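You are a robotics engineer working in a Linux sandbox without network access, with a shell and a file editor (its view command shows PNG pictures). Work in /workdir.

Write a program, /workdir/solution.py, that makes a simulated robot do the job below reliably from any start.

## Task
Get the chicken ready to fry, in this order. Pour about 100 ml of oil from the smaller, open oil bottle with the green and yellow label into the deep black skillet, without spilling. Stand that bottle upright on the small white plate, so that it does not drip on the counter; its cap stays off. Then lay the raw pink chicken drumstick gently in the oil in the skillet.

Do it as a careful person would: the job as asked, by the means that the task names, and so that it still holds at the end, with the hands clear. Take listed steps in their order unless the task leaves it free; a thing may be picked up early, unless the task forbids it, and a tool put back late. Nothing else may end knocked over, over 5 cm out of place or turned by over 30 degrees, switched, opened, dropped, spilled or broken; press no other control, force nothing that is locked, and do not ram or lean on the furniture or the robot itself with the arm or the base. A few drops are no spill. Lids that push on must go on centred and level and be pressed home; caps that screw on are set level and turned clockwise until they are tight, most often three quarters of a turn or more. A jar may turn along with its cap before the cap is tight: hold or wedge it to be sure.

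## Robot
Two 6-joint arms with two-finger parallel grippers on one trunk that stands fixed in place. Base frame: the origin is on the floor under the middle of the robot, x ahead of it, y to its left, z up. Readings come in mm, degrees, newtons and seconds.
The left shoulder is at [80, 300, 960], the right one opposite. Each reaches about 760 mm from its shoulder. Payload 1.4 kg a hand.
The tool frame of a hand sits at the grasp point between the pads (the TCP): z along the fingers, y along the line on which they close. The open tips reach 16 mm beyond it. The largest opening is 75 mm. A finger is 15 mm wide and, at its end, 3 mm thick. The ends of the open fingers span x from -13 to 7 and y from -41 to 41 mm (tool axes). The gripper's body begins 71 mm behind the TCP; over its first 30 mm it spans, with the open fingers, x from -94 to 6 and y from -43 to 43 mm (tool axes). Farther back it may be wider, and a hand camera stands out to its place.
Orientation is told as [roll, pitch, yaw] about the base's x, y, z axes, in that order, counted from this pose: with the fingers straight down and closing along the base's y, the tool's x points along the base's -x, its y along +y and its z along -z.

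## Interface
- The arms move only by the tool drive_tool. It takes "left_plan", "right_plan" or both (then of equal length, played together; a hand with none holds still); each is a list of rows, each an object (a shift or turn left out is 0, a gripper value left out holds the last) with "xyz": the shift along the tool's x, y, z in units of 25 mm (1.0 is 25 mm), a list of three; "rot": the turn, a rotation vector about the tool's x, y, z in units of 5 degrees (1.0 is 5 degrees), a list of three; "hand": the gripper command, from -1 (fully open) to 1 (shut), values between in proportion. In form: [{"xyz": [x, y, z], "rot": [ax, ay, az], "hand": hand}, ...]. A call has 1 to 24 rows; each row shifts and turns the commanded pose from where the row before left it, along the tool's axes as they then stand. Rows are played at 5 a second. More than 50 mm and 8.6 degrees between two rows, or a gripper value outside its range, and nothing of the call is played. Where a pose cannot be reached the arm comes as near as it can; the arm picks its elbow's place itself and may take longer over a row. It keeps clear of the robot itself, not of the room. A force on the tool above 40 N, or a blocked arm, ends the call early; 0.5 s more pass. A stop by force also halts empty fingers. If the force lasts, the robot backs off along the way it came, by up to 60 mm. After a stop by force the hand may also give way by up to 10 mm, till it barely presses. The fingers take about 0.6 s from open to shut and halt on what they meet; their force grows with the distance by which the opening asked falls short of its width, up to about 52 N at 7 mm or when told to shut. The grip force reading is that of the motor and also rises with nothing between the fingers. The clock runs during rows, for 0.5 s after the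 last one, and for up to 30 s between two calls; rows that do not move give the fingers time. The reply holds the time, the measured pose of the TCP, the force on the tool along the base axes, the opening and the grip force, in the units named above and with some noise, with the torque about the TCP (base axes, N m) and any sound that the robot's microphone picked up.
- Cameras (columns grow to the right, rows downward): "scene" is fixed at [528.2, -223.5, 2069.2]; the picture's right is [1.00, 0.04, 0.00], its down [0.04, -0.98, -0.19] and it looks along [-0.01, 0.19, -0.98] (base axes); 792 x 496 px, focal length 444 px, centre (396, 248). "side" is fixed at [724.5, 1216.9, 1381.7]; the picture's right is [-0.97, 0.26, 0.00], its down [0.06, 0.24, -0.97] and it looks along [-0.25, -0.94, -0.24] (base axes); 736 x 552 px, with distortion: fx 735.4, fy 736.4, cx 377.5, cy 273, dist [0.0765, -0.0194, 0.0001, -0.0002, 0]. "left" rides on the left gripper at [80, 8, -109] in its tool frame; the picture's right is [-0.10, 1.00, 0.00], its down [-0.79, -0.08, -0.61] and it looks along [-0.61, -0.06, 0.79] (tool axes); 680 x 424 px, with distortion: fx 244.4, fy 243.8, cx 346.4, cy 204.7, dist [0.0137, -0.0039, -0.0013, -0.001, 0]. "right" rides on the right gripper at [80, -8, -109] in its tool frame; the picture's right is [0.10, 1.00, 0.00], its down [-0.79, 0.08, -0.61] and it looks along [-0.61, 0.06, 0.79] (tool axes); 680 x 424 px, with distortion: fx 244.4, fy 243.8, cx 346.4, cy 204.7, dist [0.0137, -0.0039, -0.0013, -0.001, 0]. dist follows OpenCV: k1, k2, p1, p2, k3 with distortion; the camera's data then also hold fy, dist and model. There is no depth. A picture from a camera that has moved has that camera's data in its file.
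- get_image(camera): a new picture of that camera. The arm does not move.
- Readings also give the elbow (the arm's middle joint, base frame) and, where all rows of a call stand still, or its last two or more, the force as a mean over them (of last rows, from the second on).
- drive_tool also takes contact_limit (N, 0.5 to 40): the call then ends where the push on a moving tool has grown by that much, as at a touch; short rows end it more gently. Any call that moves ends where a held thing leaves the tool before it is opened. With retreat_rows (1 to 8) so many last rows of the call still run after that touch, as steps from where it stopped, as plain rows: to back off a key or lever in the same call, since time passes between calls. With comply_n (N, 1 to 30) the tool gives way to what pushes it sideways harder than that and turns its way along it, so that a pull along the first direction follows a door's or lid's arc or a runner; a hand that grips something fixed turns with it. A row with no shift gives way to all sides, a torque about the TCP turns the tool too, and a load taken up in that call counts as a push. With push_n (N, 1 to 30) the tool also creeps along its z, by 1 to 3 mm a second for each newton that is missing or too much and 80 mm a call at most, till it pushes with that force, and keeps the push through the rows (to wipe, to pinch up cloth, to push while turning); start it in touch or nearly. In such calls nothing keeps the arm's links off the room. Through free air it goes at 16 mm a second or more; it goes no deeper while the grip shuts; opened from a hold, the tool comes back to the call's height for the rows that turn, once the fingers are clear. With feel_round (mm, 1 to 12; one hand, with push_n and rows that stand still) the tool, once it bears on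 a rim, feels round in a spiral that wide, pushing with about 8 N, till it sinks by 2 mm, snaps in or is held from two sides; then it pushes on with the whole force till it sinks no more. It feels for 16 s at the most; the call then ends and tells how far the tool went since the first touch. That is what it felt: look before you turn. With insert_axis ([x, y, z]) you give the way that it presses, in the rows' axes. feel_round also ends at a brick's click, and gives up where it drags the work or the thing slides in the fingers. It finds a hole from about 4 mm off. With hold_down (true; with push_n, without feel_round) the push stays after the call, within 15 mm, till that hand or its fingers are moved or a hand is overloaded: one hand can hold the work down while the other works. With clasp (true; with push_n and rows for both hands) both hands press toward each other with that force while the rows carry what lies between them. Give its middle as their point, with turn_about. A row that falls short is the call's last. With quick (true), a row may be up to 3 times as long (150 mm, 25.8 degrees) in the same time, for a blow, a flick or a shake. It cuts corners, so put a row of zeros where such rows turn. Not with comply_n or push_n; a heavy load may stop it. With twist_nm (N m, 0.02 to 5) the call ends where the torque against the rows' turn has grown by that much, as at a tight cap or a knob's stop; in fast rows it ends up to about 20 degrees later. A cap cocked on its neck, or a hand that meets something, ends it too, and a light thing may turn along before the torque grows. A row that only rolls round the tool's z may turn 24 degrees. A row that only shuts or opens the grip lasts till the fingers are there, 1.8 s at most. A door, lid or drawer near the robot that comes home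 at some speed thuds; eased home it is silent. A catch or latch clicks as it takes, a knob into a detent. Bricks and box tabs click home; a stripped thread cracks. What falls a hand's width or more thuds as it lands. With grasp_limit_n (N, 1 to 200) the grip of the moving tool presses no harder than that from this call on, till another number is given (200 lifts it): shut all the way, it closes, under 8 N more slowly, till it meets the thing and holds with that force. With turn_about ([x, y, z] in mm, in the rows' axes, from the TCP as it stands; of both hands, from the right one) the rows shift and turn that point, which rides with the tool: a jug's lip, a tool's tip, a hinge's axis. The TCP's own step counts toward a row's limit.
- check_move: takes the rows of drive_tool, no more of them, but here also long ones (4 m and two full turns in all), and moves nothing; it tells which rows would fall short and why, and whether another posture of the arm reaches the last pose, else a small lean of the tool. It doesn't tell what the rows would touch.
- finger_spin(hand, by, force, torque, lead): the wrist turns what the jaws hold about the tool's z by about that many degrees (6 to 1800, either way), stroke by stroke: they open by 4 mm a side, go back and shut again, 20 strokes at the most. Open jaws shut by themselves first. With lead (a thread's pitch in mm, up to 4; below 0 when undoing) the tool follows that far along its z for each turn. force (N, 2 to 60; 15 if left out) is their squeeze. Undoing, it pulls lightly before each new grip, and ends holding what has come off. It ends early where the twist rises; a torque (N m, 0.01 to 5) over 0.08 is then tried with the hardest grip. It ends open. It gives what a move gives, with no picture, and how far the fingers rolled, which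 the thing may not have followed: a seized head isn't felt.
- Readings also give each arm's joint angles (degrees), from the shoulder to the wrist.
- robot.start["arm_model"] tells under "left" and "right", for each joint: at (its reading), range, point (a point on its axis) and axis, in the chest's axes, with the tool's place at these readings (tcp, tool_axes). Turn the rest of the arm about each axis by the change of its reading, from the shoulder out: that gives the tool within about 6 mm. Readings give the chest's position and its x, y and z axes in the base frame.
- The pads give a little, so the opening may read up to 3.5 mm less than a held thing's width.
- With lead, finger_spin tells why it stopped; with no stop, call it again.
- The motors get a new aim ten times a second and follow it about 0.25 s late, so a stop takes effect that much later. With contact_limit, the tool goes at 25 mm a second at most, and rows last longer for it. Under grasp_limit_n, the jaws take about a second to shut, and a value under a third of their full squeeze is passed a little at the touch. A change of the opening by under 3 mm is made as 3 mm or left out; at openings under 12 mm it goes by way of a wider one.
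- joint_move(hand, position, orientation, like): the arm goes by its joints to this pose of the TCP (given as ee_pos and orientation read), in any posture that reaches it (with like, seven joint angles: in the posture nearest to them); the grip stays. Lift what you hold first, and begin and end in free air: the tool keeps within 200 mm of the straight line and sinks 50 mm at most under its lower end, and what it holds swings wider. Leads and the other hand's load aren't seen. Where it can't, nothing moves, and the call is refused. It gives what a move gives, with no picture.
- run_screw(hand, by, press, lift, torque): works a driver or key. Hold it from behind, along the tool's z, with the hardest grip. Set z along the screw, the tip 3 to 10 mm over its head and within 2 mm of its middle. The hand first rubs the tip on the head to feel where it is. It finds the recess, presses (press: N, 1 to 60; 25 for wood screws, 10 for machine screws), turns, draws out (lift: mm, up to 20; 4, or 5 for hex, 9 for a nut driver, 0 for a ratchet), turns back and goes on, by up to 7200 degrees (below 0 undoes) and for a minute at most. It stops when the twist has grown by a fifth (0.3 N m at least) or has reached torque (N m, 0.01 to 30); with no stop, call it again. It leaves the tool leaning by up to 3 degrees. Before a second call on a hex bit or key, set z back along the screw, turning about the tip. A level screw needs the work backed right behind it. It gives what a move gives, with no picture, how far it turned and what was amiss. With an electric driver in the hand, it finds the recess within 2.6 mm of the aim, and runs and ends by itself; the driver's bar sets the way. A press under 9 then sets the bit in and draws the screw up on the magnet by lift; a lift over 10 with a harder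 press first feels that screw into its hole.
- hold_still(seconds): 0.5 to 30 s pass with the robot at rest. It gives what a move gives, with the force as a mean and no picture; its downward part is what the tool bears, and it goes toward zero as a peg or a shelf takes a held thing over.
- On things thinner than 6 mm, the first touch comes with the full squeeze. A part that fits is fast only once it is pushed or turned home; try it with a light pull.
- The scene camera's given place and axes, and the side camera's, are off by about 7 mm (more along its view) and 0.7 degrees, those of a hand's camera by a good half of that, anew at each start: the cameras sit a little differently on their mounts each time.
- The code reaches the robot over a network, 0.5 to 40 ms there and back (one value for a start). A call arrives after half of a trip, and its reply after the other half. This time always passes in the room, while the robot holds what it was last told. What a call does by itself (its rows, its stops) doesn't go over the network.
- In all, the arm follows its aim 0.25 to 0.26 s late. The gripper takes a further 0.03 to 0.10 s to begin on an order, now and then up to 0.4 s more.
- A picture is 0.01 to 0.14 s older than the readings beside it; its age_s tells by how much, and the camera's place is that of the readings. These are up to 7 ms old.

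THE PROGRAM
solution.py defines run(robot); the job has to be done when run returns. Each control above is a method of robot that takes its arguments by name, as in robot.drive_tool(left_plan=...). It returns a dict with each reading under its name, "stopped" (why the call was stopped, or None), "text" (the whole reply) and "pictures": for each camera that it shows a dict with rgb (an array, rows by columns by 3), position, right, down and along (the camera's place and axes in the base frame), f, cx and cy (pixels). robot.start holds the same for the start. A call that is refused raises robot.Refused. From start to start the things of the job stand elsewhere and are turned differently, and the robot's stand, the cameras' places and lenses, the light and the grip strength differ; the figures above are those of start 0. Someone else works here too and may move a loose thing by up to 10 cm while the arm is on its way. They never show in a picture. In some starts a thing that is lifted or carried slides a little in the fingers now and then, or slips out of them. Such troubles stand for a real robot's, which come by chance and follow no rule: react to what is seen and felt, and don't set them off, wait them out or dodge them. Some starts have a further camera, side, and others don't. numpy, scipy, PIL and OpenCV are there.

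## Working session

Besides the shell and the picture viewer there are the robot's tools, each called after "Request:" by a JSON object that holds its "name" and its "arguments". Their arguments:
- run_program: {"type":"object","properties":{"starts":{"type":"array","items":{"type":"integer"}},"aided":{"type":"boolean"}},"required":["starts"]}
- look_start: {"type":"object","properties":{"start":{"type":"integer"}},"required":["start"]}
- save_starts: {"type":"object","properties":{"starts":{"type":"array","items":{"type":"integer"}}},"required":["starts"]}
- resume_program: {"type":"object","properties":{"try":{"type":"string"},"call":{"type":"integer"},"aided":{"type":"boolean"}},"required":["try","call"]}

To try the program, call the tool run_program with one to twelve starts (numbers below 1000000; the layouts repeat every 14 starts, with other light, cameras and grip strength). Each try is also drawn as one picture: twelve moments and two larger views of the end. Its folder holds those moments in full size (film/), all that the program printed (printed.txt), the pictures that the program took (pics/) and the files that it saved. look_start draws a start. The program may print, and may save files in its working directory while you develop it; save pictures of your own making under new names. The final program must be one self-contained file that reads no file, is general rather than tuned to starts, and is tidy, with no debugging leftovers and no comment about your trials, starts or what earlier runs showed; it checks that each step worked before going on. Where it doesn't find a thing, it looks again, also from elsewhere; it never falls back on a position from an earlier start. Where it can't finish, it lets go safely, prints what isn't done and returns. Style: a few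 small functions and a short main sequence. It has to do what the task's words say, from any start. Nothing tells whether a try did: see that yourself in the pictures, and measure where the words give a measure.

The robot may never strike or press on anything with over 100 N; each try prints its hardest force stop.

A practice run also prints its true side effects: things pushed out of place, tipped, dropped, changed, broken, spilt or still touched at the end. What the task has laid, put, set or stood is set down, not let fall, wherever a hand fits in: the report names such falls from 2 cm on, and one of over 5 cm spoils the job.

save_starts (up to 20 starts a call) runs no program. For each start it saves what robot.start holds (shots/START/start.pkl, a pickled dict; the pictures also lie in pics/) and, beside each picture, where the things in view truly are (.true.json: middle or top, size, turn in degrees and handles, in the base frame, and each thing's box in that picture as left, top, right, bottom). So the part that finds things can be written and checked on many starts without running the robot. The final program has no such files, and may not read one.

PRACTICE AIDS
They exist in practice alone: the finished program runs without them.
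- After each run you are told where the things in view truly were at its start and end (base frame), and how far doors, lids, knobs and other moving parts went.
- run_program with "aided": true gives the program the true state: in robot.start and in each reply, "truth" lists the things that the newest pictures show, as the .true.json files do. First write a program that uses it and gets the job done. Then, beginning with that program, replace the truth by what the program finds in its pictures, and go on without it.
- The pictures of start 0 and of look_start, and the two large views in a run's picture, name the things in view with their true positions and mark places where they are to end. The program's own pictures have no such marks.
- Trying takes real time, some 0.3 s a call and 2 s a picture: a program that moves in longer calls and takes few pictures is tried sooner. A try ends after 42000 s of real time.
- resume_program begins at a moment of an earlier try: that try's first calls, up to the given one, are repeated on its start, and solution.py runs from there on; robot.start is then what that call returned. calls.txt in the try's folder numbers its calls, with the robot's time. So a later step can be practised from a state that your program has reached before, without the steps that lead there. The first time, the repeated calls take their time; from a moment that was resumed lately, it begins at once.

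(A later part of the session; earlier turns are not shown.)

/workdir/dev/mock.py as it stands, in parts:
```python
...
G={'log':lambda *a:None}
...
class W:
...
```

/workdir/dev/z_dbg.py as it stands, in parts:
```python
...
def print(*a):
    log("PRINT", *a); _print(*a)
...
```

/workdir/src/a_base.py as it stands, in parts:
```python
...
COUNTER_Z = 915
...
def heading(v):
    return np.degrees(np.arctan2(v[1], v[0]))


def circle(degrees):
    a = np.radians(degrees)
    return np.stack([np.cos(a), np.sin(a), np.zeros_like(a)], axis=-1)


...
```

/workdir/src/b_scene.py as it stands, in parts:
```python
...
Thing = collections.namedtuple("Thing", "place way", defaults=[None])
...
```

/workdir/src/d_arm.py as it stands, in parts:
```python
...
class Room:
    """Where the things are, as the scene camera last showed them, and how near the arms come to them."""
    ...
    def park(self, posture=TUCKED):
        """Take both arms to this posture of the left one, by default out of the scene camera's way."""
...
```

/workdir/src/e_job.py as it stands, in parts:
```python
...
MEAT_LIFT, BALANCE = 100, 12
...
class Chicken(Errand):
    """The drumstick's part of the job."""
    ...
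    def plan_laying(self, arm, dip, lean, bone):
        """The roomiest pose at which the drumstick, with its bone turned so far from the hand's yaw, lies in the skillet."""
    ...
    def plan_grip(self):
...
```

Request:
{"name": "run_program", "arguments": {"starts": [101,102,106,109,113,114,117,125]}}

```text
start 101: the program ran to its end; ended at 168 s after 157 calls; force stops 0; side effects: none; picture: runs/022_start101/film.png
truly, at the start (base frame, mm): oil bottle middle [515.0, -179.0, 1031.0], turned 0.0 degrees; deep skillet middle [641.0, -11.0, 962.0], turned 0.0 degrees; side plate middle [519.0, -363.0, 925.0], turned 89.0 degrees; chicken drumstick middle [482.0, 287.0, 938.0], turned 0.0 degrees; chicken tray middle [500.0, 330.0, 929.0], turned 90.0 degrees; biscuit middle [398.0, 535.0, 931.0]; biscuit middle [517.0, 531.0, 931.0]; right pan cupboard drawer middle [537.0, 320.0, 783.0], slid to 0.0 (shut 0.0, open 360.0); lid middle [500.0, -700.0, 991.0], turned 0.0 degrees; biscuit middle [398.0, 630.0, 931.0]; sour cream tub middle [500.0, -700.0, 954.0], turned 0.0 degrees; right baking cupboard drawer middle [537.0, -458.0, 783.0], slid to 0.0 (shut 0.0, open 360.0); biscuit middle [514.0, 628.0, 931.0]; baking sheet middle [462.0, 678.0, 926.0], turned -1.0 degrees; biscuit middle [396.0, 726.0, 931.0]
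truly, at the end (base frame, mm): oil bottle middle [519.0, -359.0, 1038.0], turned -21.0 degrees; deep skillet middle [641.0, -11.0, 962.0], turned 0.0 degrees; side plate middle [519.0, -363.0, 925.0], turned 89.0 degrees; chicken drumstick middle [520.0, 10.0, 939.0], turned -35.0 degrees; chicken tray middle [500.0, 330.0, 929.0], turned 90.0 degrees; biscuit middle [398.0, 535.0, 931.0]; biscuit middle [517.0, 531.0, 931.0]; biscuit middle [398.0, 630.0, 931.0]; biscuit middle [514.0, 628.0, 931.0]; right pan cupboard drawer middle [537.0, 320.0, 783.0], slid to 0.0 (shut 0.0, open 360.0); baking sheet middle [462.0, 678.0, 926.0], turned -1.0 degrees; lid middle [500.0, -700.0, 991.0], turned 0.0 degrees; biscuit middle [396.0, 726.0, 931.0]; right baking cupboard drawer middle [537.0, -458.0, 783.0], slid to 0.0 (shut 0.0, open 360.0)
truly, parts that move: right pan cupboard drawer slides from 0 (shut) to 360 (open) mm: 0 at the start, 0 to 0 on the way, 0 at the end; right baking cupboard drawer slides from 0 (shut) to 360 (open) mm: 0 at the start, 0 to 0 on the way, 0 at the end; left baking cupboard drawer slides from 0 (shut) to 360 (open) mm: 0 at the start, 0 to 0 on the way, 0 at the end
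Poured about 96 ml.

start 102: the program ran to its end; ended at 179 s after 163 calls; force stops 0; side effects: none; picture: runs/022_start102/film.png
truly, at the start (base frame, mm): oil bottle middle [672.0, -153.0, 1031.0], turned -18.0 degrees; deep skillet middle [691.0, 39.0, 962.0], turned 0.0 degrees; side plate middle [530.0, -381.0, 925.0], turned 142.0 degrees; chicken drumstick middle [532.0, 337.0, 938.0], turned 0.0 degrees; chicken tray middle [550.0, 380.0, 929.0], turned 90.0 degrees; right pan cupboard drawer middle [587.0, 370.0, 783.0], slid to 0.0 (shut 0.0, open 360.0); right baking cupboard drawer middle [587.0, -408.0, 783.0], slid to 0.0 (shut 0.0, open 360.0); biscuit middle [448.0, 585.0, 931.0]; biscuit middle [567.0, 581.0, 931.0]; left baking cupboard drawer middle [587.0, -33.0, 783.0], slid to 0.0 (shut 0.0, open 360.0); biscuit middle [448.0, 680.0, 931.0]; sour cream tub middle [550.0, -650.0, 954.0], turned 0.0 degrees; lid middle [550.0, -650.0, 991.0], turned 0.0 degrees
truly, at the end (base frame, mm): oil bottle middle [528.0, -374.0, 1038.0], turned -45.0 degrees; deep skillet middle [691.0, 39.0, 962.0], turned 0.0 degrees; side plate middle [530.0, -381.0, 925.0], turned 142.0 degrees; chicken drumstick middle [568.0, 40.0, 939.0], turned -29.0 degrees; chicken tray middle [550.0, 380.0, 929.0], turned 90.0 degrees; biscuit middle [448.0, 585.0, 931.0]; lid middle [550.0, -650.0, 991.0], turned 0.0 degrees; biscuit middle [567.0, 581.0, 931.0]; biscuit middle [448.0, 680.0, 931.0]; sour cream tub middle [550.0, -650.0, 954.0], turned 0.0 degrees
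truly, parts that move: right pan cupboard drawer slides from 0 (shut) to 360 (open) mm: 0 at the start, 0 to 0 on the way, 0 at the end; right baking cupboard drawer slides from 0 (shut) to 360 (open) mm: 0 at the start, 0 to 0 on the way, 0 at the end; left baking cupboard drawer slides from 0 (shut) to 360 (open) mm: 0 at the start, 0 to 0 on the way, 0 at the end
Poured about 99 ml.

start 106: the program ran to its end; ended at 200 s after 183 calls; force stops 0; side effects: none; picture: runs/022_start106/film.png
truly, at the start (base frame, mm): oil bottle middle [565.0, -79.0, 1031.0], turned 0.0 degrees; deep skillet middle [691.0, 89.0, 962.0], turned 0.0 degrees; side plate middle [532.0, -345.0, 925.0], turned 28.0 degrees; chicken drumstick middle [532.0, 387.0, 938.0], turned 0.0 degrees; chicken tray middle [550.0, 430.0, 929.0], turned 90.0 degrees; right baking cupboard drawer middle [587.0, -358.0, 783.0], slid to 0.0 (shut 0.0, open 360.0); right pan cupboard drawer middle [587.0, 420.0, 783.0], slid to 0.0 (shut 0.0, open 360.0); biscuit middle [448.0, 635.0, 931.0]; sour cream tub middle [550.0, -600.0, 954.0], turned 0.0 degrees; lid middle [550.0, -600.0, 991.0], turned 0.0 degrees; left baking cupboard drawer middle [587.0, 17.0, 783.0], slid to 0.0 (shut 0.0, open 360.0); biscuit middle [567.0, 631.0, 931.0]
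truly, at the end (base frame, mm): oil bottle middle [528.0, -343.0, 1038.0], turned -19.0 degrees; deep skillet middle [691.0, 89.0, 962.0], turned 0.0 degrees; side plate middle [532.0, -345.0, 925.0], turned 28.0 degrees; chicken drumstick middle [590.0, 117.0, 939.0], turned -52.0 degrees; chicken tray middle [552.0, 433.0, 929.0], turned 90.0 degrees; lid middle [550.0, -600.0, 991.0], turned 0.0 degrees; biscuit middle [448.0, 635.0, 931.0]; sour cream tub middle [550.0, -600.0, 954.0], turned 0.0 degrees
truly, parts that move: right baking cupboard drawer slides from 0 (shut) to 360 (open) mm: 0 at the start, 0 to 0 on the way, 0 at the end; right pan cupboard drawer slides from 0 (shut) to 360 (open) mm: 0 at the start, 0 to 0 on the way, 0 at the end; left baking cupboard drawer slides from 0 (shut) to 360 (open) mm: 0 at the start, 0 to 0 on the way, 0 at the end
Poured about 97 ml.
lay: stopped in row 10 (left hand): the held thing left the tool; the commanded pose is now the measured one

start 109: the program ran to its end; ended at 160 s after 145 calls; force stops 0; side effects: none; picture: runs/022_start109/film.png
truly, at the start (base frame, mm): oil bottle middle [561.0, 309.0, 1031.0], turned 45.0 degrees; deep skillet middle [531.0, 516.0, 962.0], turned 45.0 degrees; side plate middle [705.0, 144.0, 925.0], turned -116.0 degrees; chicken drumstick middle [209.0, 614.0, 938.0], turned 45.0 degrees; chicken tray middle [191.0, 658.0, 929.0], turned 135.0 degrees; right pan cupboard drawer middle [224.0, 677.0, 783.0], slid to 0.0 (shut 0.0, open 360.0); left baking cupboard drawer middle [509.0, 392.0, 783.0], slid to 0.0 (shut 0.0, open 360.0); biscuit middle [-26.0, 730.0, 931.0]; biscuit middle [61.0, 811.0, 931.0]
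truly, at the end (base frame, mm): oil bottle middle [705.0, 146.0, 1038.0], turned 15.0 degrees; deep skillet middle [531.0, 516.0, 962.0], turned 45.0 degrees; side plate middle [705.0, 144.0, 925.0], turned -116.0 degrees; chicken drumstick middle [427.0, 465.0, 939.0], turned 2.0 degrees; chicken tray middle [195.0, 656.0, 929.0], turned 135.0 degrees; left baking cupboard drawer middle [509.0, 392.0, 783.0], slid to 0.0 (shut 0.0, open 360.0)
truly, parts that move: right pan cupboard drawer slides from 0 (shut) to 360 (open) mm: 0 at the start, 0 to 0 on the way, 0 at the end; left baking cupboard drawer slides from 0 (shut) to 360 (open) mm: 0 at the start, 0 to 0 on the way, 0 at the end; right baking cupboard drawer slides from 0 (shut) to 360 (open) mm: 0 at the start, 0 to 0 on the way, 0 at the end
Poured about 104 ml.

start 113: the program ran to its end; ended at 174 s after 167 calls; force stops 0; side effects: none; picture: runs/022_start113/film.png
truly, at the start (base frame, mm): oil bottle middle [525.0, -205.0, 1031.0], turned -9.0 degrees; deep skillet middle [641.0, -11.0, 962.0], turned 0.0 degrees; side plate middle [482.0, -403.0, 925.0], turned -167.0 degrees; chicken drumstick middle [482.0, 287.0, 938.0], turned 0.0 degrees; chicken tray middle [500.0, 330.0, 929.0], turned 90.0 degrees; biscuit middle [398.0, 535.0, 931.0]; biscuit middle [517.0, 531.0, 931.0]; right pan cupboard drawer middle [537.0, 320.0, 783.0], slid to 0.0 (shut 0.0, open 360.0); lid middle [500.0, -700.0, 991.0], turned 0.0 degrees; biscuit middle [398.0, 630.0, 931.0]; sour cream tub middle [500.0, -700.0, 954.0], turned 0.0 degrees; right baking cupboard drawer middle [537.0, -458.0, 783.0], slid to 0.0 (shut 0.0, open 360.0); biscuit middle [514.0, 628.0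, 931.0]; baking sheet middle [462.0, 678.0, 926.0], turned -1.0 degrees
truly, at the end (base frame, mm): oil bottle middle [480.0, -404.0, 1038.0], turned -33.0 degrees; deep skillet middle [641.0, -11.0, 962.0], turned 0.0 degrees; side plate middle [482.0, -403.0, 925.0], turned -167.0 degrees; chicken drumstick middle [511.0, 22.0, 939.0], turned -36.0 degrees; chicken tray middle [500.0, 330.0, 929.0], turned 90.0 degrees; biscuit middle [398.0, 535.0, 931.0]; biscuit middle [517.0, 531.0, 931.0]; biscuit middle [398.0, 630.0, 931.0]; biscuit middle [514.0, 628.0, 931.0]; baking sheet middle [462.0, 678.0, 926.0], turned -1.0 degrees; biscuit middle [396.0, 726.0, 931.0]; lid middle [500.0, -700.0, 991.0], turned 0.0 degrees
truly, parts that move: right pan cupboard drawer slides from 0 (shut) to 360 (open) mm: 0 at the start, 0 to 0 on the way, 0 at the end; right baking cupboard drawer slides from 0 (shut) to 360 (open) mm: 0 at the start, 0 to 0 on the way, 0 at the end; left baking cupboard drawer slides from 0 (shut) to 360 (open) mm: 0 at the start, 0 to 0 on the way, 0 at the end
Poured about 101 ml.

start 114: the program ran to its end; ended at 228 s after 202 calls; force stops 0; side effects: none; picture: runs/022_start114/film.png
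truly, at the start (base frame, mm): oil bottle middle [565.0, -179.0, 1031.0], turned 0.0 degrees; deep skillet middle [570.0, 61.0, 962.0], turned -176.0 degrees; side plate middle [535.0, -362.0, 925.0], turned -153.0 degrees; chicken drumstick middle [532.0, 287.0, 938.0], turned 0.0 degrees; chicken tray middle [550.0, 330.0, 929.0], turned 90.0 degrees; biscuit middle [448.0, 535.0, 931.0]; right pan cupboard drawer middle [587.0, 320.0, 783.0], slid to 0.0 (shut 0.0, open 360.0); right baking cupboard drawer middle [587.0, -458.0, 783.0], slid to 0.0 (shut 0.0, open 360.0); biscuit middle [567.0, 531.0, 931.0]; biscuit middle [448.0, 630.0, 931.0]; left baking cupboard drawer middle [587.0, -83.0, 783.0], slid to 0.0 (shut 0.0, open 360.0); biscuit middle [564.0, 628.0, 931.0]; baking sheet middle [512.0, 678.0, 926.0], turned -1.0 degrees
truly, at the end (base frame, mm): oil bottle middle [529.0, -354.0, 1038.0], turned -50.0 degrees; deep skillet middle [570.0, 61.0, 962.0], turned -176.0 degrees; side plate middle [535.0, -362.0, 925.0], turned -153.0 degrees; chicken drumstick middle [644.0, 98.0, 939.0], turned -39.0 degrees; biscuit middle [448.0, 535.0, 931.0]; chicken tray middle [550.0, 331.0, 929.0], turned 90.0 degrees; biscuit middle [448.0, 630.0, 931.0]; biscuit middle [567.0, 531.0, 931.0]
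truly, parts that move: right pan cupboard drawer slides from 0 (shut) to 360 (open) mm: 0 at the start, 0 to 0 on the way, 0 at the end; right baking cupboard drawer slides from 0 (shut) to 360 (open) mm: 0 at the start, 0 to 0 on the way, 0 at the end; left baking cupboard drawer slides from 0 (shut) to 360 (open) mm: 0 at the start, 0 to 0 on the way, 0 at the end
pour: stopped in row 11 (right hand): the held thing left the tool; the commanded pose is now the measured one
Poured about 97 ml.
lay: stopped in row 9 (left hand): the held thing left the tool; the commanded pose is now the measured one

start 117: the program ran to its end; ended at 170 s after 151 calls; force stops 0; side effects: none; picture: runs/022_start117/film.png
truly, at the start (base frame, mm): oil bottle middle [565.0, -79.0, 1031.0], turned 0.0 degrees; deep skillet middle [691.0, 89.0, 962.0], turned 0.0 degrees; side plate middle [536.0, -260.0, 925.0], turned 112.0 degrees; chicken drumstick middle [532.0, 387.0, 938.0], turned 0.0 degrees; chicken tray middle [550.0, 430.0, 929.0], turned 90.0 degrees; right baking cupboard drawer middle [587.0, -358.0, 783.0], slid to 0.0 (shut 0.0, open 360.0); right pan cupboard drawer middle [587.0, 420.0, 783.0], slid to 0.0 (shut 0.0, open 360.0); biscuit middle [448.0, 635.0, 931.0]; sour cream tub middle [550.0, -600.0, 954.0], turned 0.0 degrees; left baking cupboard drawer middle [587.0, 17.0, 783.0], slid to 0.0 (shut 0.0, open 360.0); biscuit middle [567.0, 631.0, 931.0]
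truly, at the end (base frame, mm): oil bottle middle [532.0, -254.0, 1038.0], turned -16.0 degrees; deep skillet middle [691.0, 89.0, 962.0], turned 0.0 degrees; side plate middle [536.0, -260.0, 925.0], turned 112.0 degrees; chicken drumstick middle [567.0, 79.0, 939.0], turned -24.0 degrees; chicken tray middle [550.0, 429.0, 929.0], turned 90.0 degrees; lid middle [550.0, -600.0, 991.0], turned 0.0 degrees; sour cream tub middle [550.0, -600.0, 954.0], turned 0.0 degrees; biscuit middle [448.0, 635.0, 931.0]; right baking cupboard drawer middle [587.0, -358.0, 783.0], slid to 0.0 (shut 0.0, open 360.0)
truly, parts that move: right baking cupboard drawer slides from 0 (shut) to 360 (open) mm: 0 at the start, 0 to 0 on the way, 0 at the end; right pan cupboard drawer slides from 0 (shut) to 360 (open) mm: 0 at the start, 0 to 0 on the way, 0 at the end; left baking cupboard drawer slides from 0 (shut) to 360 (open) mm: 0 at the start, 0 to 0 on the way, 0 at the end
Poured about 97 ml.

start 125: the program ran to its end; ended at 252 s after 216 calls; force stops 0; side effects: none; picture: runs/022_start125/film.png
truly, at the start (base frame, mm): oil bottle middle [704.0, -155.0, 1031.0], turned 8.0 degrees; deep skillet middle [741.0, 39.0, 962.0], turned 0.0 degrees; side plate middle [580.0, -352.0, 925.0], turned 140.0 degrees; chicken drumstick middle [582.0, 337.0, 938.0], turned 0.0 degrees; chicken tray middle [600.0, 380.0, 929.0], turned 90.0 degrees; biscuit middle [498.0, 585.0, 931.0]; right pan cupboard drawer middle [637.0, 370.0, 783.0], slid to 0.0 (shut 0.0, open 360.0); right baking cupboard drawer middle [637.0, -408.0, 783.0], slid to 0.0 (shut 0.0, open 360.0); biscuit middle [617.0, 581.0, 931.0]; biscuit middle [498.0, 680.0, 931.0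]; left baking cupboard drawer middle [637.0, -33.0, 783.0], slid to 0.0 (shut 0.0, open 360.0)
truly, at the end (base frame, mm): oil bottle middle [576.0, -350.0, 1038.0], turned -54.0 degrees; deep skillet middle [741.0, 39.0, 962.0], turned 0.0 degrees; side plate middle [580.0, -352.0, 925.0], turned 140.0 degrees; chicken drumstick middle [608.0, 10.0, 939.0], turned -13.0 degrees; biscuit middle [498.0, 585.0, 931.0]; chicken tray middle [600.0, 379.0, 929.0], turned 90.0 degrees
truly, parts that move: right pan cupboard drawer slides from 0 (shut) to 360 (open) mm: 0 at the start, 0 to 0 on the way, 0 at the end; right baking cupboard drawer slides from 0 (shut) to 360 (open) mm: 0 at the start, 0 to 0 on the way, 0 at the end; left baking cupboard drawer slides from 0 (shut) to 360 (open) mm: 0 at the start, 0 to 0 on the way, 0 at the end
pour: the bottle does not sit in the fingers as it was gripped
Poured about 97 ml.
```

```bash
cd /workdir; for s in 106 114 125; do echo == $s; grep -v "fill\|met \|held\|watch" runs/022_start$s/log.txt | cut -c1-200; done
```

```text
== 106
  16.5 p1 approach right (0 0) 41.2
  22.6 p5 camera 98.3 [-3.8 5.5 -0.3]
  22.6 p5 face [567.3 -79.3 929.0] [-1.7 -1.1 100.0] [469.3 -133.2 1055.9] [-3.8 5.5 -0.3]
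  24.9 p6 face [564.1 -76.4 927.9] [-0.5 -0.8 100.0] [509.6 -103.8 1038.1] [-3.8 5.5 -0.3]
  26.1 p7 face [563.6 -74.4 927.4] [-0.5 -0.3 100.0] [531.5 -90.5 1039.3] [-3.8 5.5 -0.3]
  27.3 p8 face [563.2 -74.7 927.4] [-0.4 -0.2 100.0] [532.1 -86.9 1037.6] [-3.8 5.5 -0.3]
  31.2 p8 holding 65.7 [559.3 -76.0 1038.3]
  36.2 p8 pouring right (-1 0 0 170) 22.7
  93.5 p37 PRINT Poured about 97 ml.
  95.0 p37 holding 64.5 [468.8 148.5 1153.9]
  96.6 p37 holding 64.5 [468.7 148.6 1154.1]
  97.5 p37 approach right (0 0) 61.3
 115.6 p44 down [-3.4 0.1 -4.9] [0.0 0.0 -4.0]
 116.7 p44 down [-1.6 -0.4 -5.4] [0.0 0.0 -9.0]
 119.9 p45 face [528.5 -343.9 930.2] [-1.0 1.6 100.0] [531.2 -344.7 1046.3] [-3.8 5.5 -0.3]
 128.7 p46 bottle off centre [-5.0 3.0 0.0]
 128.7 p47 drumstick off centre [-86.4 298.1 0.0]
 128.7 p48 meat grip left (55 0 0)
 134.2 p51 camera 96.7 [-0.8 2.5 -0.3]
 134.2 p51 sight [-7.3 5.4 -3.1] 0.6
 137.3 p52 sight [1.5 0.3 -0.6] 0.6
 137.3 p52 shift [-7.5 17.0 0.0]
 145.4 p52 holding 47.4 [516.7 387.5 935.0]
 149.7 p52 holding 3.7 [516.3 386.6 1030.5]
 155.0 p53 drumstick off centre [-94.9 304.7 0.0]
 155.0 p54 meat grip left (55 12 0)
 159.8 p57 sight [1.1 -0.4 -5.7] -9.0
 163.0 p58 sight [1.8 0.8 -0.3] -9.0
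 163.0 p58 shift [-4.7 17.5 0.0]
 170.6 p58 holding 44.3 [512.7 393.6 939.5]
 174.2 p58 laying ease 23.4
 179.3 p59 over [578.3 128.8 939.5]
 180.9 p60 holding 43.1 [577.3 129.5 1040.7]
 188.5 p60 down [3.4 -1.3 4.3] [0.0 0.0 -4.0]
 200.3 p61 drumstick off centre [-18.8 49.1 0.0]
== 114
  16.3 p1 approach right (0 0) 53.3
  21.2 p4 camera 96.7 [1.1 0.3 -5.5]
  21.2 p4 face [566.5 -169.5 941.6] [-7.2 -1.3 99.7] [460.9 -205.4 1055.7] [1.1 0.3 -5.5]
  23.4 p5 face [564.9 -171.9 939.2] [-6.1 -0.6 99.8] [499.6 -183.6 1050.8] [1.1 0.3 -5.5]
  25.3 p6 face [565.1 -174.8 937.0] [-5.5 -0.5 99.8] [524.4 -181.4 1049.0] [1.1 0.3 -5.5]
  26.3 p7 face [565.4 -175.2 936.9] [-5.6 -0.6 99.8] [525.7 -182.4 1045.7] [1.1 0.3 -5.5]
  27.1 p8 face [565.1 -175.5 936.1] [-5.3 -0.4 99.9] [527.4 -184.3 1043.9] [1.1 0.3 -5.5]
  32.0 p8 holding 65.0 [555.6 -177.0 1044.3]
  37.3 p8 holding 29.5 [552.9 -183.7 1142.9]
  46.1 p9 approach right (20 0) 53.3
  50.8 p12 face [548.7 -180.3 939.8] [-7.7 -1.1 99.7] [460.8 -236.6 1057.8] [1.1 0.3 -5.5]
  53.4 p13 face [546.5 -182.8 937.6] [-6.9 0.3 99.8] [490.1 -214.1 1046.5] [1.1 0.3 -5.5]
  55.3 p14 face [546.8 -183.3 936.1] [-5.7 0.9 99.8] [511.1 -202.8 1047.4] [1.1 0.3 -5.5]
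  59.6 p14 holding 65.9 [536.9 -185.5 1045.0]
  63.8 p14 pouring right (-1 20 0 170) 21.2
 120.1 p41 PRINT Poured about 97 ml.
 121.7 p41 holding 65.9 [497.2 104.9 1154.3]
 123.2 p41 holding 65.9 [497.2 104.9 1154.4]
 124.1 p41 approach right (0 0) 61.3
 141.2 p48 down [-4.3 -1.0 -2.3] [0.0 0.0 -4.0]
 142.3 p48 down [-2.3 -0.6 -2.6] [0.0 0.0 -9.0]
 145.7 p49 face [530.7 -356.3 941.2] [-6.5 1.3 99.8] [524.7 -353.2 1054.4] [1.1 0.3 -5.5]
 154.2 p50 bottle off centre [-5.5 5.5 0.0]
 154.2 p51 drumstick off centre [-153.7 222.9 0.0]
 154.2 p52 meat grip left (45 12 0)
 160.3 p55 camera 95.0 [1.4 -5.1 -4.1]
 160.3 p55 sight [-12.0 -1.2 -6.5] 1.5
 163.4 p56 sight [1.5 -1.2 1.3] 1.5
 163.4 p56 shift [-9.8 0.7 0.0]
 171.2 p56 holding 45.6 [512.5 292.6 937.3]
 176.1 p56 holding 0.0 [511.8 292.2 1011.8]
 182.6 p57 drumstick off centre [-160.0 230.3 0.0]
 182.6 p58 meat grip left (45 12 0)
 187.7 p61 sight [-0.3 1.8 -8.5] -2.7
 190.8 p62 sight [1.2 -1.6 1.9] -2.7
 190.8 p62 shift [-8.9 0.9 0.0]
 198.6 p62 holding 45.4 [507.7 297.6 936.8]
 202.3 p62 laying ease 15.5
 206.8 p63 over [625.1 112.6 936.8]
 208.4 p64 holding 42.8 [625.5 113.1 1033.0]
 215.7 p64 down [2.9 -0.6 6.7] [0.0 0.0 -4.0]
 228.2 p65 drumstick off centre [-37.5 50.5 0.0]
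== 125
  16.4 p1 approach right (0 0) 43.7
  24.1 p6 camera 98.3 [-4.5 -1.5 0.8]
  24.1 p6 face [704.1 -159.5 900.3] [4.2 4.2 99.8] [604.4 -179.1 1058.5] [-4.5 -1.5 0.8]
  26.7 p7 face [705.0 -159.9 903.1] [5.6 4.6 99.7] [649.3 -167.4 1010.5] [-4.5 -1.5 0.8]
  29.0 p8 face [705.2 -162.5 905.0] [5.7 4.4 99.7] [677.6 -162.2 1013.0] [-4.5 -1.5 0.8]
  29.9 p9 face [705.7 -163.8 905.1] [5.5 4.4 99.8] [677.2 -163.0 1012.9] [-4.5 -1.5 0.8]
  30.9 p10 face [705.0 -164.6 905.0] [6.1 5.0 99.7] [679.5 -166.0 1012.7] [-4.5 -1.5 0.8]
  35.1 p10 holding 66.8 [707.7 -160.7 1015.0]
  40.0 p10 pouring right (-1 0 0 170) 22.7
  58.9 p14 PRINT pour: the bottle does not sit in the fingers as it was gripped
  60.4 p14 holding 65.0 [516.8 102.5 1130.4]
  76.2 p14 down [13.4 -1.6 44.0] [0.0 0.0 -4.0]
  89.6 p15 approach right (20 0) 44.7
  97.0 p20 face [699.1 -165.8 903.0] [2.6 2.8 99.9] [606.0 -225.7 1057.3] [-4.5 -1.5 0.8]
  99.7 p21 face [700.9 -168.1 905.3] [3.8 3.8 99.9] [650.5 -193.7 1013.9] [-4.5 -1.5 0.8]
 101.7 p22 face [700.8 -169.2 906.5] [3.9 4.1 99.8] [676.2 -182.5 1015.4] [-4.5 -1.5 0.8]
 105.8 p22 holding 66.7 [701.9 -167.9 1014.8]
 110.9 p22 pouring right (-1 0 0 170) 22.7
 167.6 p50 PRINT Poured about 97 ml.
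 169.1 p50 holding 65.2 [514.6 104.3 1132.5]
 170.7 p50 holding 65.2 [514.6 104.3 1132.7]
 171.6 p50 approach right (0 0) 61.3
 190.2 p57 down [-0.8 1.0 -1.4] [-0.0 0.0 -4.0]
 193.3 p58 face [574.6 -353.4 912.7] [6.8 2.7 99.7] [582.6 -351.8 1028.6] [-4.5 -1.5 0.8]
 203.3 p59 bottle off centre [-5.5 1.0 0.0]
 203.3 p60 drumstick off centre [-86.6 301.9 0.0]
 203.3 p61 meat grip left (45 -12 0)
 210.2 p65 camera 100.0 [5.4 -0.9 -2.0]
 210.2 p65 sight [-11.1 -0.3 -2.6] 1.3
 213.5 p66 sight [1.4 -2.8 0.7] 1.3
 213.5 p66 shift [-16.0 -4.9 0.0]
 221.5 p66 holding 47.4 [561.5 334.5 940.9]
 225.2 p66 laying ease 15.5
 230.7 p67 over [583.0 24.3 940.9]
 232.3 p68 holding 45.9 [582.6 24.8 1043.5]
 239.7 p68 down [3.4 -2.6 6.2] [0.0 0.0 -4.0]
 252.2 p69 drumstick off centre [-58.9 -19.8 0.0]
```

View /workdir/runs/022_start114/film.png

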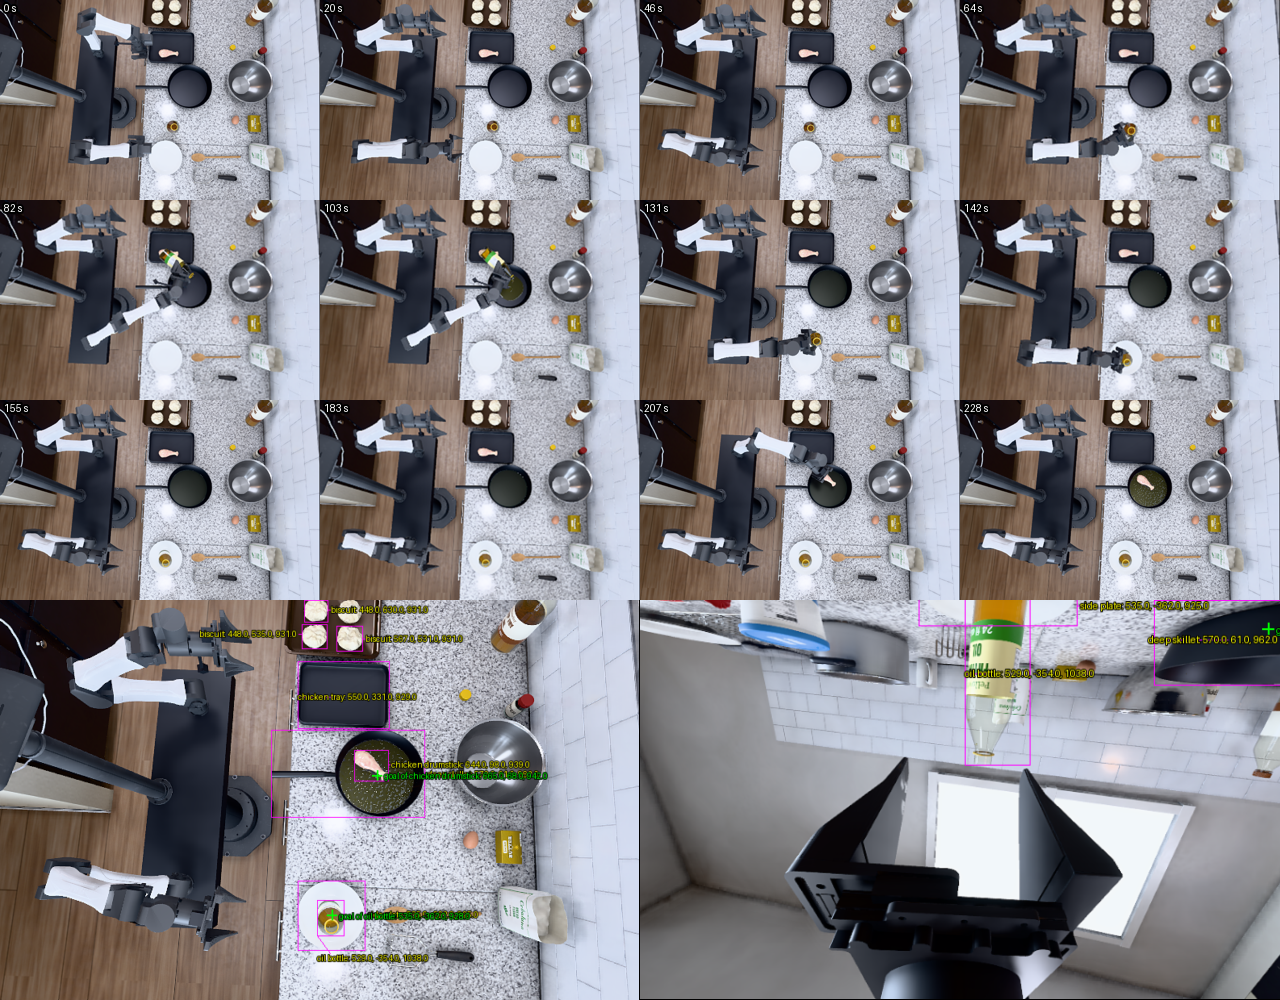

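```bash
cd /workdir && for s in 101 102 109 113 117; do echo == $s; grep "face\|sight\|down\|ease\|off centre\|pouring" runs/022_start$s/log.txt | cut -c1-110 | awk 'NR==1 || !/face/'; done; cat dev/spill_tail.py; cat dev/pl.sh; dev/pl.sh 022 | cut -c1-400
```

```text
== 101
  15.6 p4 face [517.4 -176.9 917.6] [-0.6 -2.3 100.0] [420.7 -201.1 1062.4] [0.5 -0.2 -3.5]
  28.9 p6 pouring right (-1 0 0 170) 22.7
 110.1 p42 down [-1.1 0.2 -1.9] [-0.0 0.0 -4.0]
 111.2 p42 down [-0.1 -0.4 -2.0] [-0.0 0.0 -9.0]
 123.5 p44 bottle off centre [-0.5 1.0 0.0]
 123.5 p45 drumstick off centre [-87.3 294.5 0.0]
 129.0 p49 sight [-6.2 5.1 8.1] 2.2
 132.1 p50 sight [0.7 0.4 -2.9] 2.2
 143.7 p50 laying ease 25.2
 156.3 p52 down [1.8 -1.6 3.5] [0.0 -0.0 -4.0]
 168.4 p53 drumstick off centre [-43.8 35.8 0.0]
== 102
  23.3 p5 face [674.5 -147.9 925.1] [-4.0 -2.7 99.9] [568.8 -178.4 1057.3] [-3.4 -0.1 -3.0]
  40.1 p10 pouring right (-1 0 0 170) 22.7
 119.2 p43 down [-3.2 0.5 -2.7] [0.0 0.0 -4.0]
 120.3 p43 down [-2.1 0.4 -2.9] [0.0 0.0 -9.0]
 133.0 p45 bottle off centre [-4.0 3.5 0.0]
 133.0 p46 drumstick off centre [-87.8 300.6 0.0]
 138.4 p50 sight [-0.6 -5.4 -14.0] 2.3
 141.7 p51 sight [-3.3 -1.4 5.6] 2.3
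 153.3 p51 laying ease 25.1
 166.4 p53 down [2.8 -2.9 3.5] [-0.0 0.0 -4.0]
 179.2 p54 drumstick off centre [-47.5 15.8 0.0]
== 109
  17.9 p4 face [563.0 311.0 931.5] [-5.2 -3.2 99.8] [461.5 287.3 1055.7] [-1.1 -2.6 -3.1]
  30.6 p6 pouring left (1 0 0 170) 22.7
 102.6 p37 down [1.6 -0.6 -0.1] [0.0 0.0 -4.0]
 116.6 p39 bottle off centre [1.0 -3.0 0.0]
 116.6 p40 drumstick off centre [-273.6 153.9 0.0]
 123.8 p45 sight [-11.9 4.7 4.3] 47.6
 127.0 p46 sight [0.3 -0.2 -3.7] 47.6
 137.9 p46 laying ease 28.7
 148.4 p48 down [-1.7 -0.7 -2.6] [-0.0 0.0 -4.0]
 149.6 p48 down [-1.6 -0.8 -2.9] [-0.0 0.0 -9.0]
 159.5 p49 drumstick off centre [-58.1 19.3 0.0]
== 113
  15.4 p4 face [525.3 -207.1 901.7] [2.5 2.3 99.9] [424.6 -225.0 1062.6] [10.9 -0.0 -8.5]
  34.1 p9 pouring right (-1 0 0 170) 22.7
 117.4 p47 down [-1.4 -0.8 -0.2] [0.0 0.0 -4.0]
 129.4 p49 bottle off centre [-2.0 -5.0 0.0]
 129.4 p50 drumstick off centre [-86.7 295.0 0.0]
 134.8 p54 sight [1.4 8.4 7.5] 3.5
 137.8 p55 sight [-3.0 2.7 -2.8] 3.5
 149.6 p55 laying ease 25.2
 162.1 p57 down [0.4 -1.1 4.0] [0.0 0.0 -4.0]
 174.0 p58 drumstick off centre [-51.9 44.4 0.0]
== 117
  22.7 p5 face [563.8 -67.5 950.0] [-7.7 -4.5 99.6] [465.5 -126.4 1055.9] [-1.6 1.0 1.0]
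  36.7 p7 pouring right (-1 0 0 170) 22.7
 110.7 p39 down [-3.2 -1.0 -4.2] [0.0 0.0 -4.0]
 111.9 p39 down [-1.3 -0.7 -4.4] [0.0 0.0 -9.0]
 123.8 p41 bottle off centre [-3.5 6.0 0.0]
 123.8 p42 drumstick off centre [-87.4 299.3 0.0]
 129.6 p46 sight [-10.9 -16.5 -13.1] 2.1
 133.1 p47 sight [6.7 -1.3 -0.2] 2.1
 144.2 p47 laying ease 25.2
 157.9 p49 down [3.4 -1.8 2.7] [0.0 0.0 -4.0]
 169.9 p50 drumstick off centre [-48.4 1.9 0.0]

def _run(robot):
    room = Room(robot)
    oil = Oil(room)
    attempt(oil.pick_up)
    spot = oil.taken_at[0] * (X + Y) + Z * COUNTER_Z
    spot = spot + 25 * unit(spot - room["skillet"]) + 20 * unit(spot - room["plate"])
    room.seen["skillet"] = Thing(spot - room.shift, X)
    room.watch = lambda *n: None
    oil.counter_z += 40
    attempt(oil.pour)
    oil.arm.wait(3)
#!/bin/bash
for L in /workdir/runs/$1*/log.txt; do echo -n "$(basename $(dirname $L)): "; grep " fill " $L | sed 's/[()]//g' | awk '{printf "%.0f/%.0f ",$4,$5}'; grep -h "Poured" $L | cut -c12- | tr '\n' ' '; echo; done
022_start101: 331/-41 334/-29 330/-18 315/-11 316/-6 320/-6 308/1 320/5 315/4 320/6 309/5 305/5 294/5 298/6 292/6 284/7 278/7 270/6 272/8 258/7 252/7 248/7 235/8 230/7 223/-9 226/-7 224/-6 PRINT Poured about 96 ml. 
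022_start102: 369/-38 366/-28 372/-17 350/-8 344/-6 349/-5 344/2 351/5 342/4 329/5 323/4 318/5 315/6 312/5 300/6 292/5 287/6 280/6 272/5 271/7 257/6 254/-10 248/-8 247/-6 PRINT Poured about 99 ml. 
022_start106: 364/-18 373/-13 418/-17 395/-9 398/-6 392/-5 396/2 397/4 398/4 393/5 389/5 384/6 379/5 373/6 363/5 358/6 356/6 347/5 354/7 338/6 330/6 326/7 315/7 309/7 302/-8 302/-8 300/-6 PRINT Poured about 97 ml. 
022_start109: 284/-31 296/-23 286/-13 286/-7 280/-6 285/-6 291/2 280/4 278/4 272/5 268/4 268/5 255/4 251/6 246/5 234/6 225/5 226/6 215/5 210/5 223/8 199/6 189/6 183/-9 184/-8 180/-6 PRINT Poured about 104 ml. 
022_start113: 323/-37 326/-25 326/-14 315/-7 318/-6 321/-5 317/2 318/4 315/5 314/5 316/5 310/6 309/6 303/6 291/7 294/7 292/8 280/7 273/7 268/7 263/8 257/7 253/8 244/8 235/9 229/8 218/-8 219/-6 216/-7 PRINT Poured about 101 ml. 
022_start114: 300/-35 302/-24 300/-13 284/-9 286/-6 284/-5 237/-1 280/2 285/5 272/3 271/5 262/5 259/6 251/5 242/6 229/5 227/5 220/5 214/6 204/6 199/5 194/6 188/-9 189/-8 183/-6 PRINT Poured about 97 ml. 
022_start117: 287/-39 295/-31 298/-21 285/-11 278/-7 280/-6 284/1 285/5 267/4 268/5 258/5 252/5 245/4 237/6 228/5 223/6 213/5 207/5 200/6 196/5 185/6 182/-10 184/-8 182/-6 PRINT Poured about 97 ml. 
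022_start125: 341/-29 339/-19 325/-10 326/-6 329/-6 333/2 327/3 322/5 318/4 315/5 310/6 304/5 302/6 302/6 295/7 290/6 282/7 271/7 264/7 261/7 252/6 245/8 242/8 234/-9 230/-7 230/-6 PRINT Poured about 97 ml. 
```

```bash
cd /workdir && cat dev/mock.py
```

```text
"""mock.py first last : kinematic mock with random troubles"""
import sys,pickle,glob,types,traceback,collections
G={'log':lambda *a:None}
exec(''.join(open(f).read() for f in sorted(glob.glob('/workdir/src/*.py'))),G); globals().update({k:v for k,v in G.items() if k!='__name__'})
try: LAY=pickle.load(open('/workdir/dev/lay.pkl','rb'))
except Exception:
    LAY=[]
    for s in range(14):
        st=pickle.load(open(f'/workdir/shots/{s}/start.pkl','rb')); r=Room(types.SimpleNamespace(start=st))
        LAY.append(({k:v for k,v in st.items() if k!='pictures'},{k:tuple(v) for k,v in r.seen.items()}))
    pickle.dump(LAY,open('/workdir/dev/lay.pkl','wb'))
class V:
    def __init__(s,p): s.place=np.zeros(3); s.rgb=np.zeros((2,2,3))
    def project(s,p): return np.zeros(2)
class W:
    Refused=type('Refused',(Exception,),{})
    def __init__(s,seed,kind):
        s.rng=r=np.random.default_rng(seed); st,th=LAY[seed%14]; s.start=dict(st,pictures={'scene':0}); s.th={k:Thing(v[0].copy(),v[1]) for k,v in th.items()}
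        s.cmd={}; s.open={}; s.held=None; s.ml=s.ml0=r.uniform(290,430); s.n=0; s.kind=kind; s.done=False; s.note=''
        for n in('left','right'):
            a=Arm(s,n); s.cmd[n]=a.pose; s.open[n]=75
        s.at=r.integers(5,150); s.dist=r.uniform(60,260)
    def pose(s,n):
        p,R=s.cmd[n]
        if s.held and s.held[0]==n:
            low=(p+R@s.held[2])[2]-COUNTER_Z
            if low<0: p=p-Z*low
        return p,R
    def reply(s,stopped=None):
        d=dict(stopped=stopped)
        for n in s.cmd:
            p,R=s.pose(n); d[n+'_ee_pos']=p; d[n+'_orientation']=Rotation.from_matrix(R@FINGERS_DOWN).as_euler('xyz',degrees=True); d[n+'_grip_width']=s.open[n]
            if stopped: s.cmd[n]=p,R
        return d
    def bottle(s):
        if s.held and s.held[1]=='bottle':
            p,R=s.pose(s.held[0]); return p+R@s.held[2],R@s.held[3]
        return s.th['bottle'].place,Z
    def head(s):
        sl=-np.tan(np.arcsin(min(s.bottle()[1][2],.9))); h=np.arange(-400,30,.5)
        return np.interp(s.ml,oil_volume(lambda z:h-13+sl*(z-233)),h)
    def release(s,scatter=0):
        n,k,o,w=s.held; p,R=s.pose(n); s.held=None
        s.th[k]=Thing((p+R@o+s.rng.normal(size=3)*scatter)*(X+Y)+Z*COUNTER_Z,None if k=='bottle' else turn(Z*s.rng.normal()*scatter*1.5)@unit(R@w*(X+Y)))
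    def hold_still(s,seconds): return s.reply()
    def get_image(s,camera): return {'pictures':{camera:0}}
    def shove(s,k):
        rad=dict(skillet=135,plate=100,bottle=35,drumstick=45); fwd=LAY[s.seed%14][1]['drumstick'][1]; edge=LAY[s.seed%14][1]['drumstick'][0]@fwd-80
        for _ in range(200):
            d=circle(s.rng.uniform(0,360))*s.rng.uniform(40,100); p=s.th[k].place+d
            if all(apart(p,s.th[o].place)>rad[k]+rad[o]+5 for o in rad if o!=k and not(s.held and s.held[1]==o)) and p@fwd-rad[k]*.7>edge:
                s.th[k]=Thing(p,s.th[k].way); s.note='%s by %s'%(k,d[:2].round()); return
    def drive_tool(s,grasp_limit_n=None,**pl):
        (n,rows),=pl.items(); n=n[:-5]; s.n+=1; assert 1<=len(rows)<=24 and s.n<1500
        for r in rows:
            if np.linalg.norm(r.get('xyz',0))>2 or np.linalg.norm(r.get('rot',0))*5>8.6: s.note+=' LONGROW'; raise s.Refused('long row')
        if s.kind=='refuse' and s.n==s.at: raise s.Refused('test')
        for r in rows:
            p,R=s.cmd[n]; s.cmd[n]=p,R=p+R@np.array(r.get('xyz',[0,0,0]))*25,R@turn(np.array(r.get('rot',[0,0,0.]))*5)
            if r.get('hand')==-1:
                s.open[n]=75
                if s.held and s.held[0]==n:
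                    if (p+R@s.held[2])[2]>COUNTER_Z+10: s.note+=' DROP'
                    s.release()
            if r.get('hand')==1 and not s.held:
                s.open[n]=0
                for k,h,o in(('bottle',109,65),('drumstick',23,47)):
                    t=s.th[k]
                    if np.linalg.norm(t.place+Z*h-p)<25: s.held=(n,k,R.T@(t.place-p),R.T@(Z if k=='bottle' else t.way)); s.open[n]=o
            if not s.done:
                k=s.kind.split()
                if k[0]=='move' and np.linalg.norm(s.th[k[1]].place+Z*100-p)<s.dist+(60 if k[2]!='-' else 0) and (s.held[1] if s.held else '-')==k[2] and s.n>6 and (k[1]!='plate' or s.ml<s.ml0-50) and (k[1]!='drumstick' or s.ml<s.ml0-50):
                    s.shove(k[1]); s.done=True
                if k[0]=='slip' and s.held and s.held[1]==k[1] and (p+R@s.held[2])[2]>COUNTER_Z+80:
                    s.release(20); s.open[n]=0; s.done=True; s.note='yaw %.0f'%heading(s.th['drumstick'].way); return s.reply('slip')
                if k[0]=='stop' and s.n==s.at and s.rng.random()<.4: s.done=True; return s.reply('force')
        if s.held and s.held[1]=='bottle' and s.bottle()[1][2]<.5 and s.head()>1:
            f,a=s.bottle(); s.ml-=s.head()**2/7
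            if apart(f+233*a,s.th['skillet'].place)>120 and 'SPILL' not in s.note: s.note+=' SPILL'
        return s.reply()
KINDS=['move bottle -','move drumstick -','move skillet bottle','move skillet drumstick','move plate bottle','slip bottle','slip drumstick','stop','refuse']
if __name__=='__main__':
  kinds=[k for k in KINDS if len(sys.argv)<4 or sys.argv[3] in k]; tally=collections.Counter()
  for seed in range(int(sys.argv[1]),int(sys.argv[2])):
    kind=kinds[seed//14%len(kinds)]; w=W(seed,kind); w.seed=seed; out=[]
    G.update(View=V,camera_shift=lambda *a:np.zeros(3),print=out.append,
      measure_bottle=lambda v,e,*a:w.bottle() if np.linalg.norm(w.bottle()[0]-e)<150 else None,
      measure_oil=lambda *a:(np.full(160,.02),np.full(160,w.ml+w.rng.normal()*4),np.full(160,w.head()+w.rng.normal()*.7)),
      measure_meat=lambda v,e,y,within:(m if np.linalg.norm((m:=w.th['drumstick'].place+23*Z)-e)<within else None))
    G['FINDERS'].update({k:(lambda v,near=None,k=k:w.th[k]) for k in w.th})
    try: G['run'](w)
    except Exception: out.append('CRASH '+traceback.format_exc()[-400:])
    ok=abs(w.ml0-w.ml-100)<16 and apart(w.th['bottle'].place,w.th['plate'].place)<35 and apart(w.th['drumstick'].place,w.th['skillet'].place)<90 and not w.held and not any(x in w.note for x in('SPILL','DROP','LONG'))
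    if kind=='refuse': ok=not w.held and not w.note and len([o for o in out if 'Poured' not in o])<=1
    tally[kind,ok]+=1
    if not ok: print(seed,'L%d'%(seed%14),kind,w.note,'ml %.0f'%(w.ml0-w.ml),[o for o in dict.fromkeys(out) if 'Poured' not in o and 'moved' not in o],flush=True)
  print({k:'%d/%d'%(tally[k,True],tally[k,True]+tally[k,False]) for k in kinds})
```

```bash
cd /workdir && cat > dev/t_pan.py <<'EOF'
import sys; sys.path.insert(0,'/workdir/dev')
from mock import *
G.update(View=V,print=lambda *a:None)
for lay in (0,1,2,4,11,12,13):
    w=W(lay,'x'); w.seed=lay
    G['FINDERS'].update({k:(lambda v,near=None,k=k:w.th[k]) for k in w.th})
    w.th['bottle']=Thing(w.th['plate'].place)
    room=Room(w); room.park(); c=Chicken(room)
    arm,hold=c.plan_grip(); e,(place,axes)=c.plan_laying(arm,*hold)
    yaw=heading(-axes[:,0]+axes[:,2])+hold[2]
    rng=np.random.default_rng(0); res=[]
    for i in range(8):
        p=place*(X+Y)+Z*COUNTER_Z-BALANCE*circle(yaw)+rng.normal(size=3)*(10,10,0)*(i>0)
        room.seen['drumstick']=Thing(p,circle(yaw+rng.normal()*10*(i>0)))
        try: a,h=c.plan_grip(); res.append(a.name[0]+str(h).replace(' ',''))
        except Unfinished: res.append('-')
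    print(lay,arm.name,hold,round(e),(place-room['skillet']).round(),round(yaw),*res)
EOF
OMP_NUM_THREADS=1 python3 dev/t_pan.py
```

```text
0 left (55, 0, 0) 25 [-41.  19.  23.] -25 l(55,0,0) l(55,0,0) l(55,0,0) l(55,-12,0) l(55,0,0) l(55,0,0) l(55,12,0) l(55,0,0)
1 left (55, 0, 0) 25 [-38.  24.  23.] -33 l(55,0,0) l(60,-12,0) l(55,0,0) l(55,-12,0) l(60,-12,0) l(55,12,0) l(55,12,0) l(55,0,0)
2 left (45, 0, 0) 16 [-42.  17.  23.] -23 l(45,12,0) l(45,0,0) l(45,0,0) l(45,-12,0) l(45,-12,0) l(45,0,0) l(45,12,0) l(45,-12,0)
4 left (50, 0, 0) 25 [-41.  19.  23.] -25 l(55,12,0) l(55,0,0) l(55,0,0) l(55,-12,0) l(55,0,0) l(55,0,0) l(55,12,0) l(55,-12,0)
11 left (65, 0, 0) 29 [-18. -39.  23.] 35 l(60,0,0) l(65,-12,0) l(65,-12,0) l(65,-12,0) l(65,-12,0) l(65,0,0) l(65,0,0) l(65,-12,0)
12 right (60, 24, 0) 24 [-17.  39.  23.] -45 r(65,12,0) r(65,0,0) r(60,0,0) r(70,12,0) r(60,0,0) r(65,12,0) r(65,12,0) r(60,0,0)
13 left (45, -12, 0) 13 [-53.  -9.  23.] -9 l(45,-12,0) l(45,-12,0) l(45,-12,0) l(45,-24,20) l(45,-12,0) l(45,-12,0) l(45,-24,0) l(45,-12,0)
```

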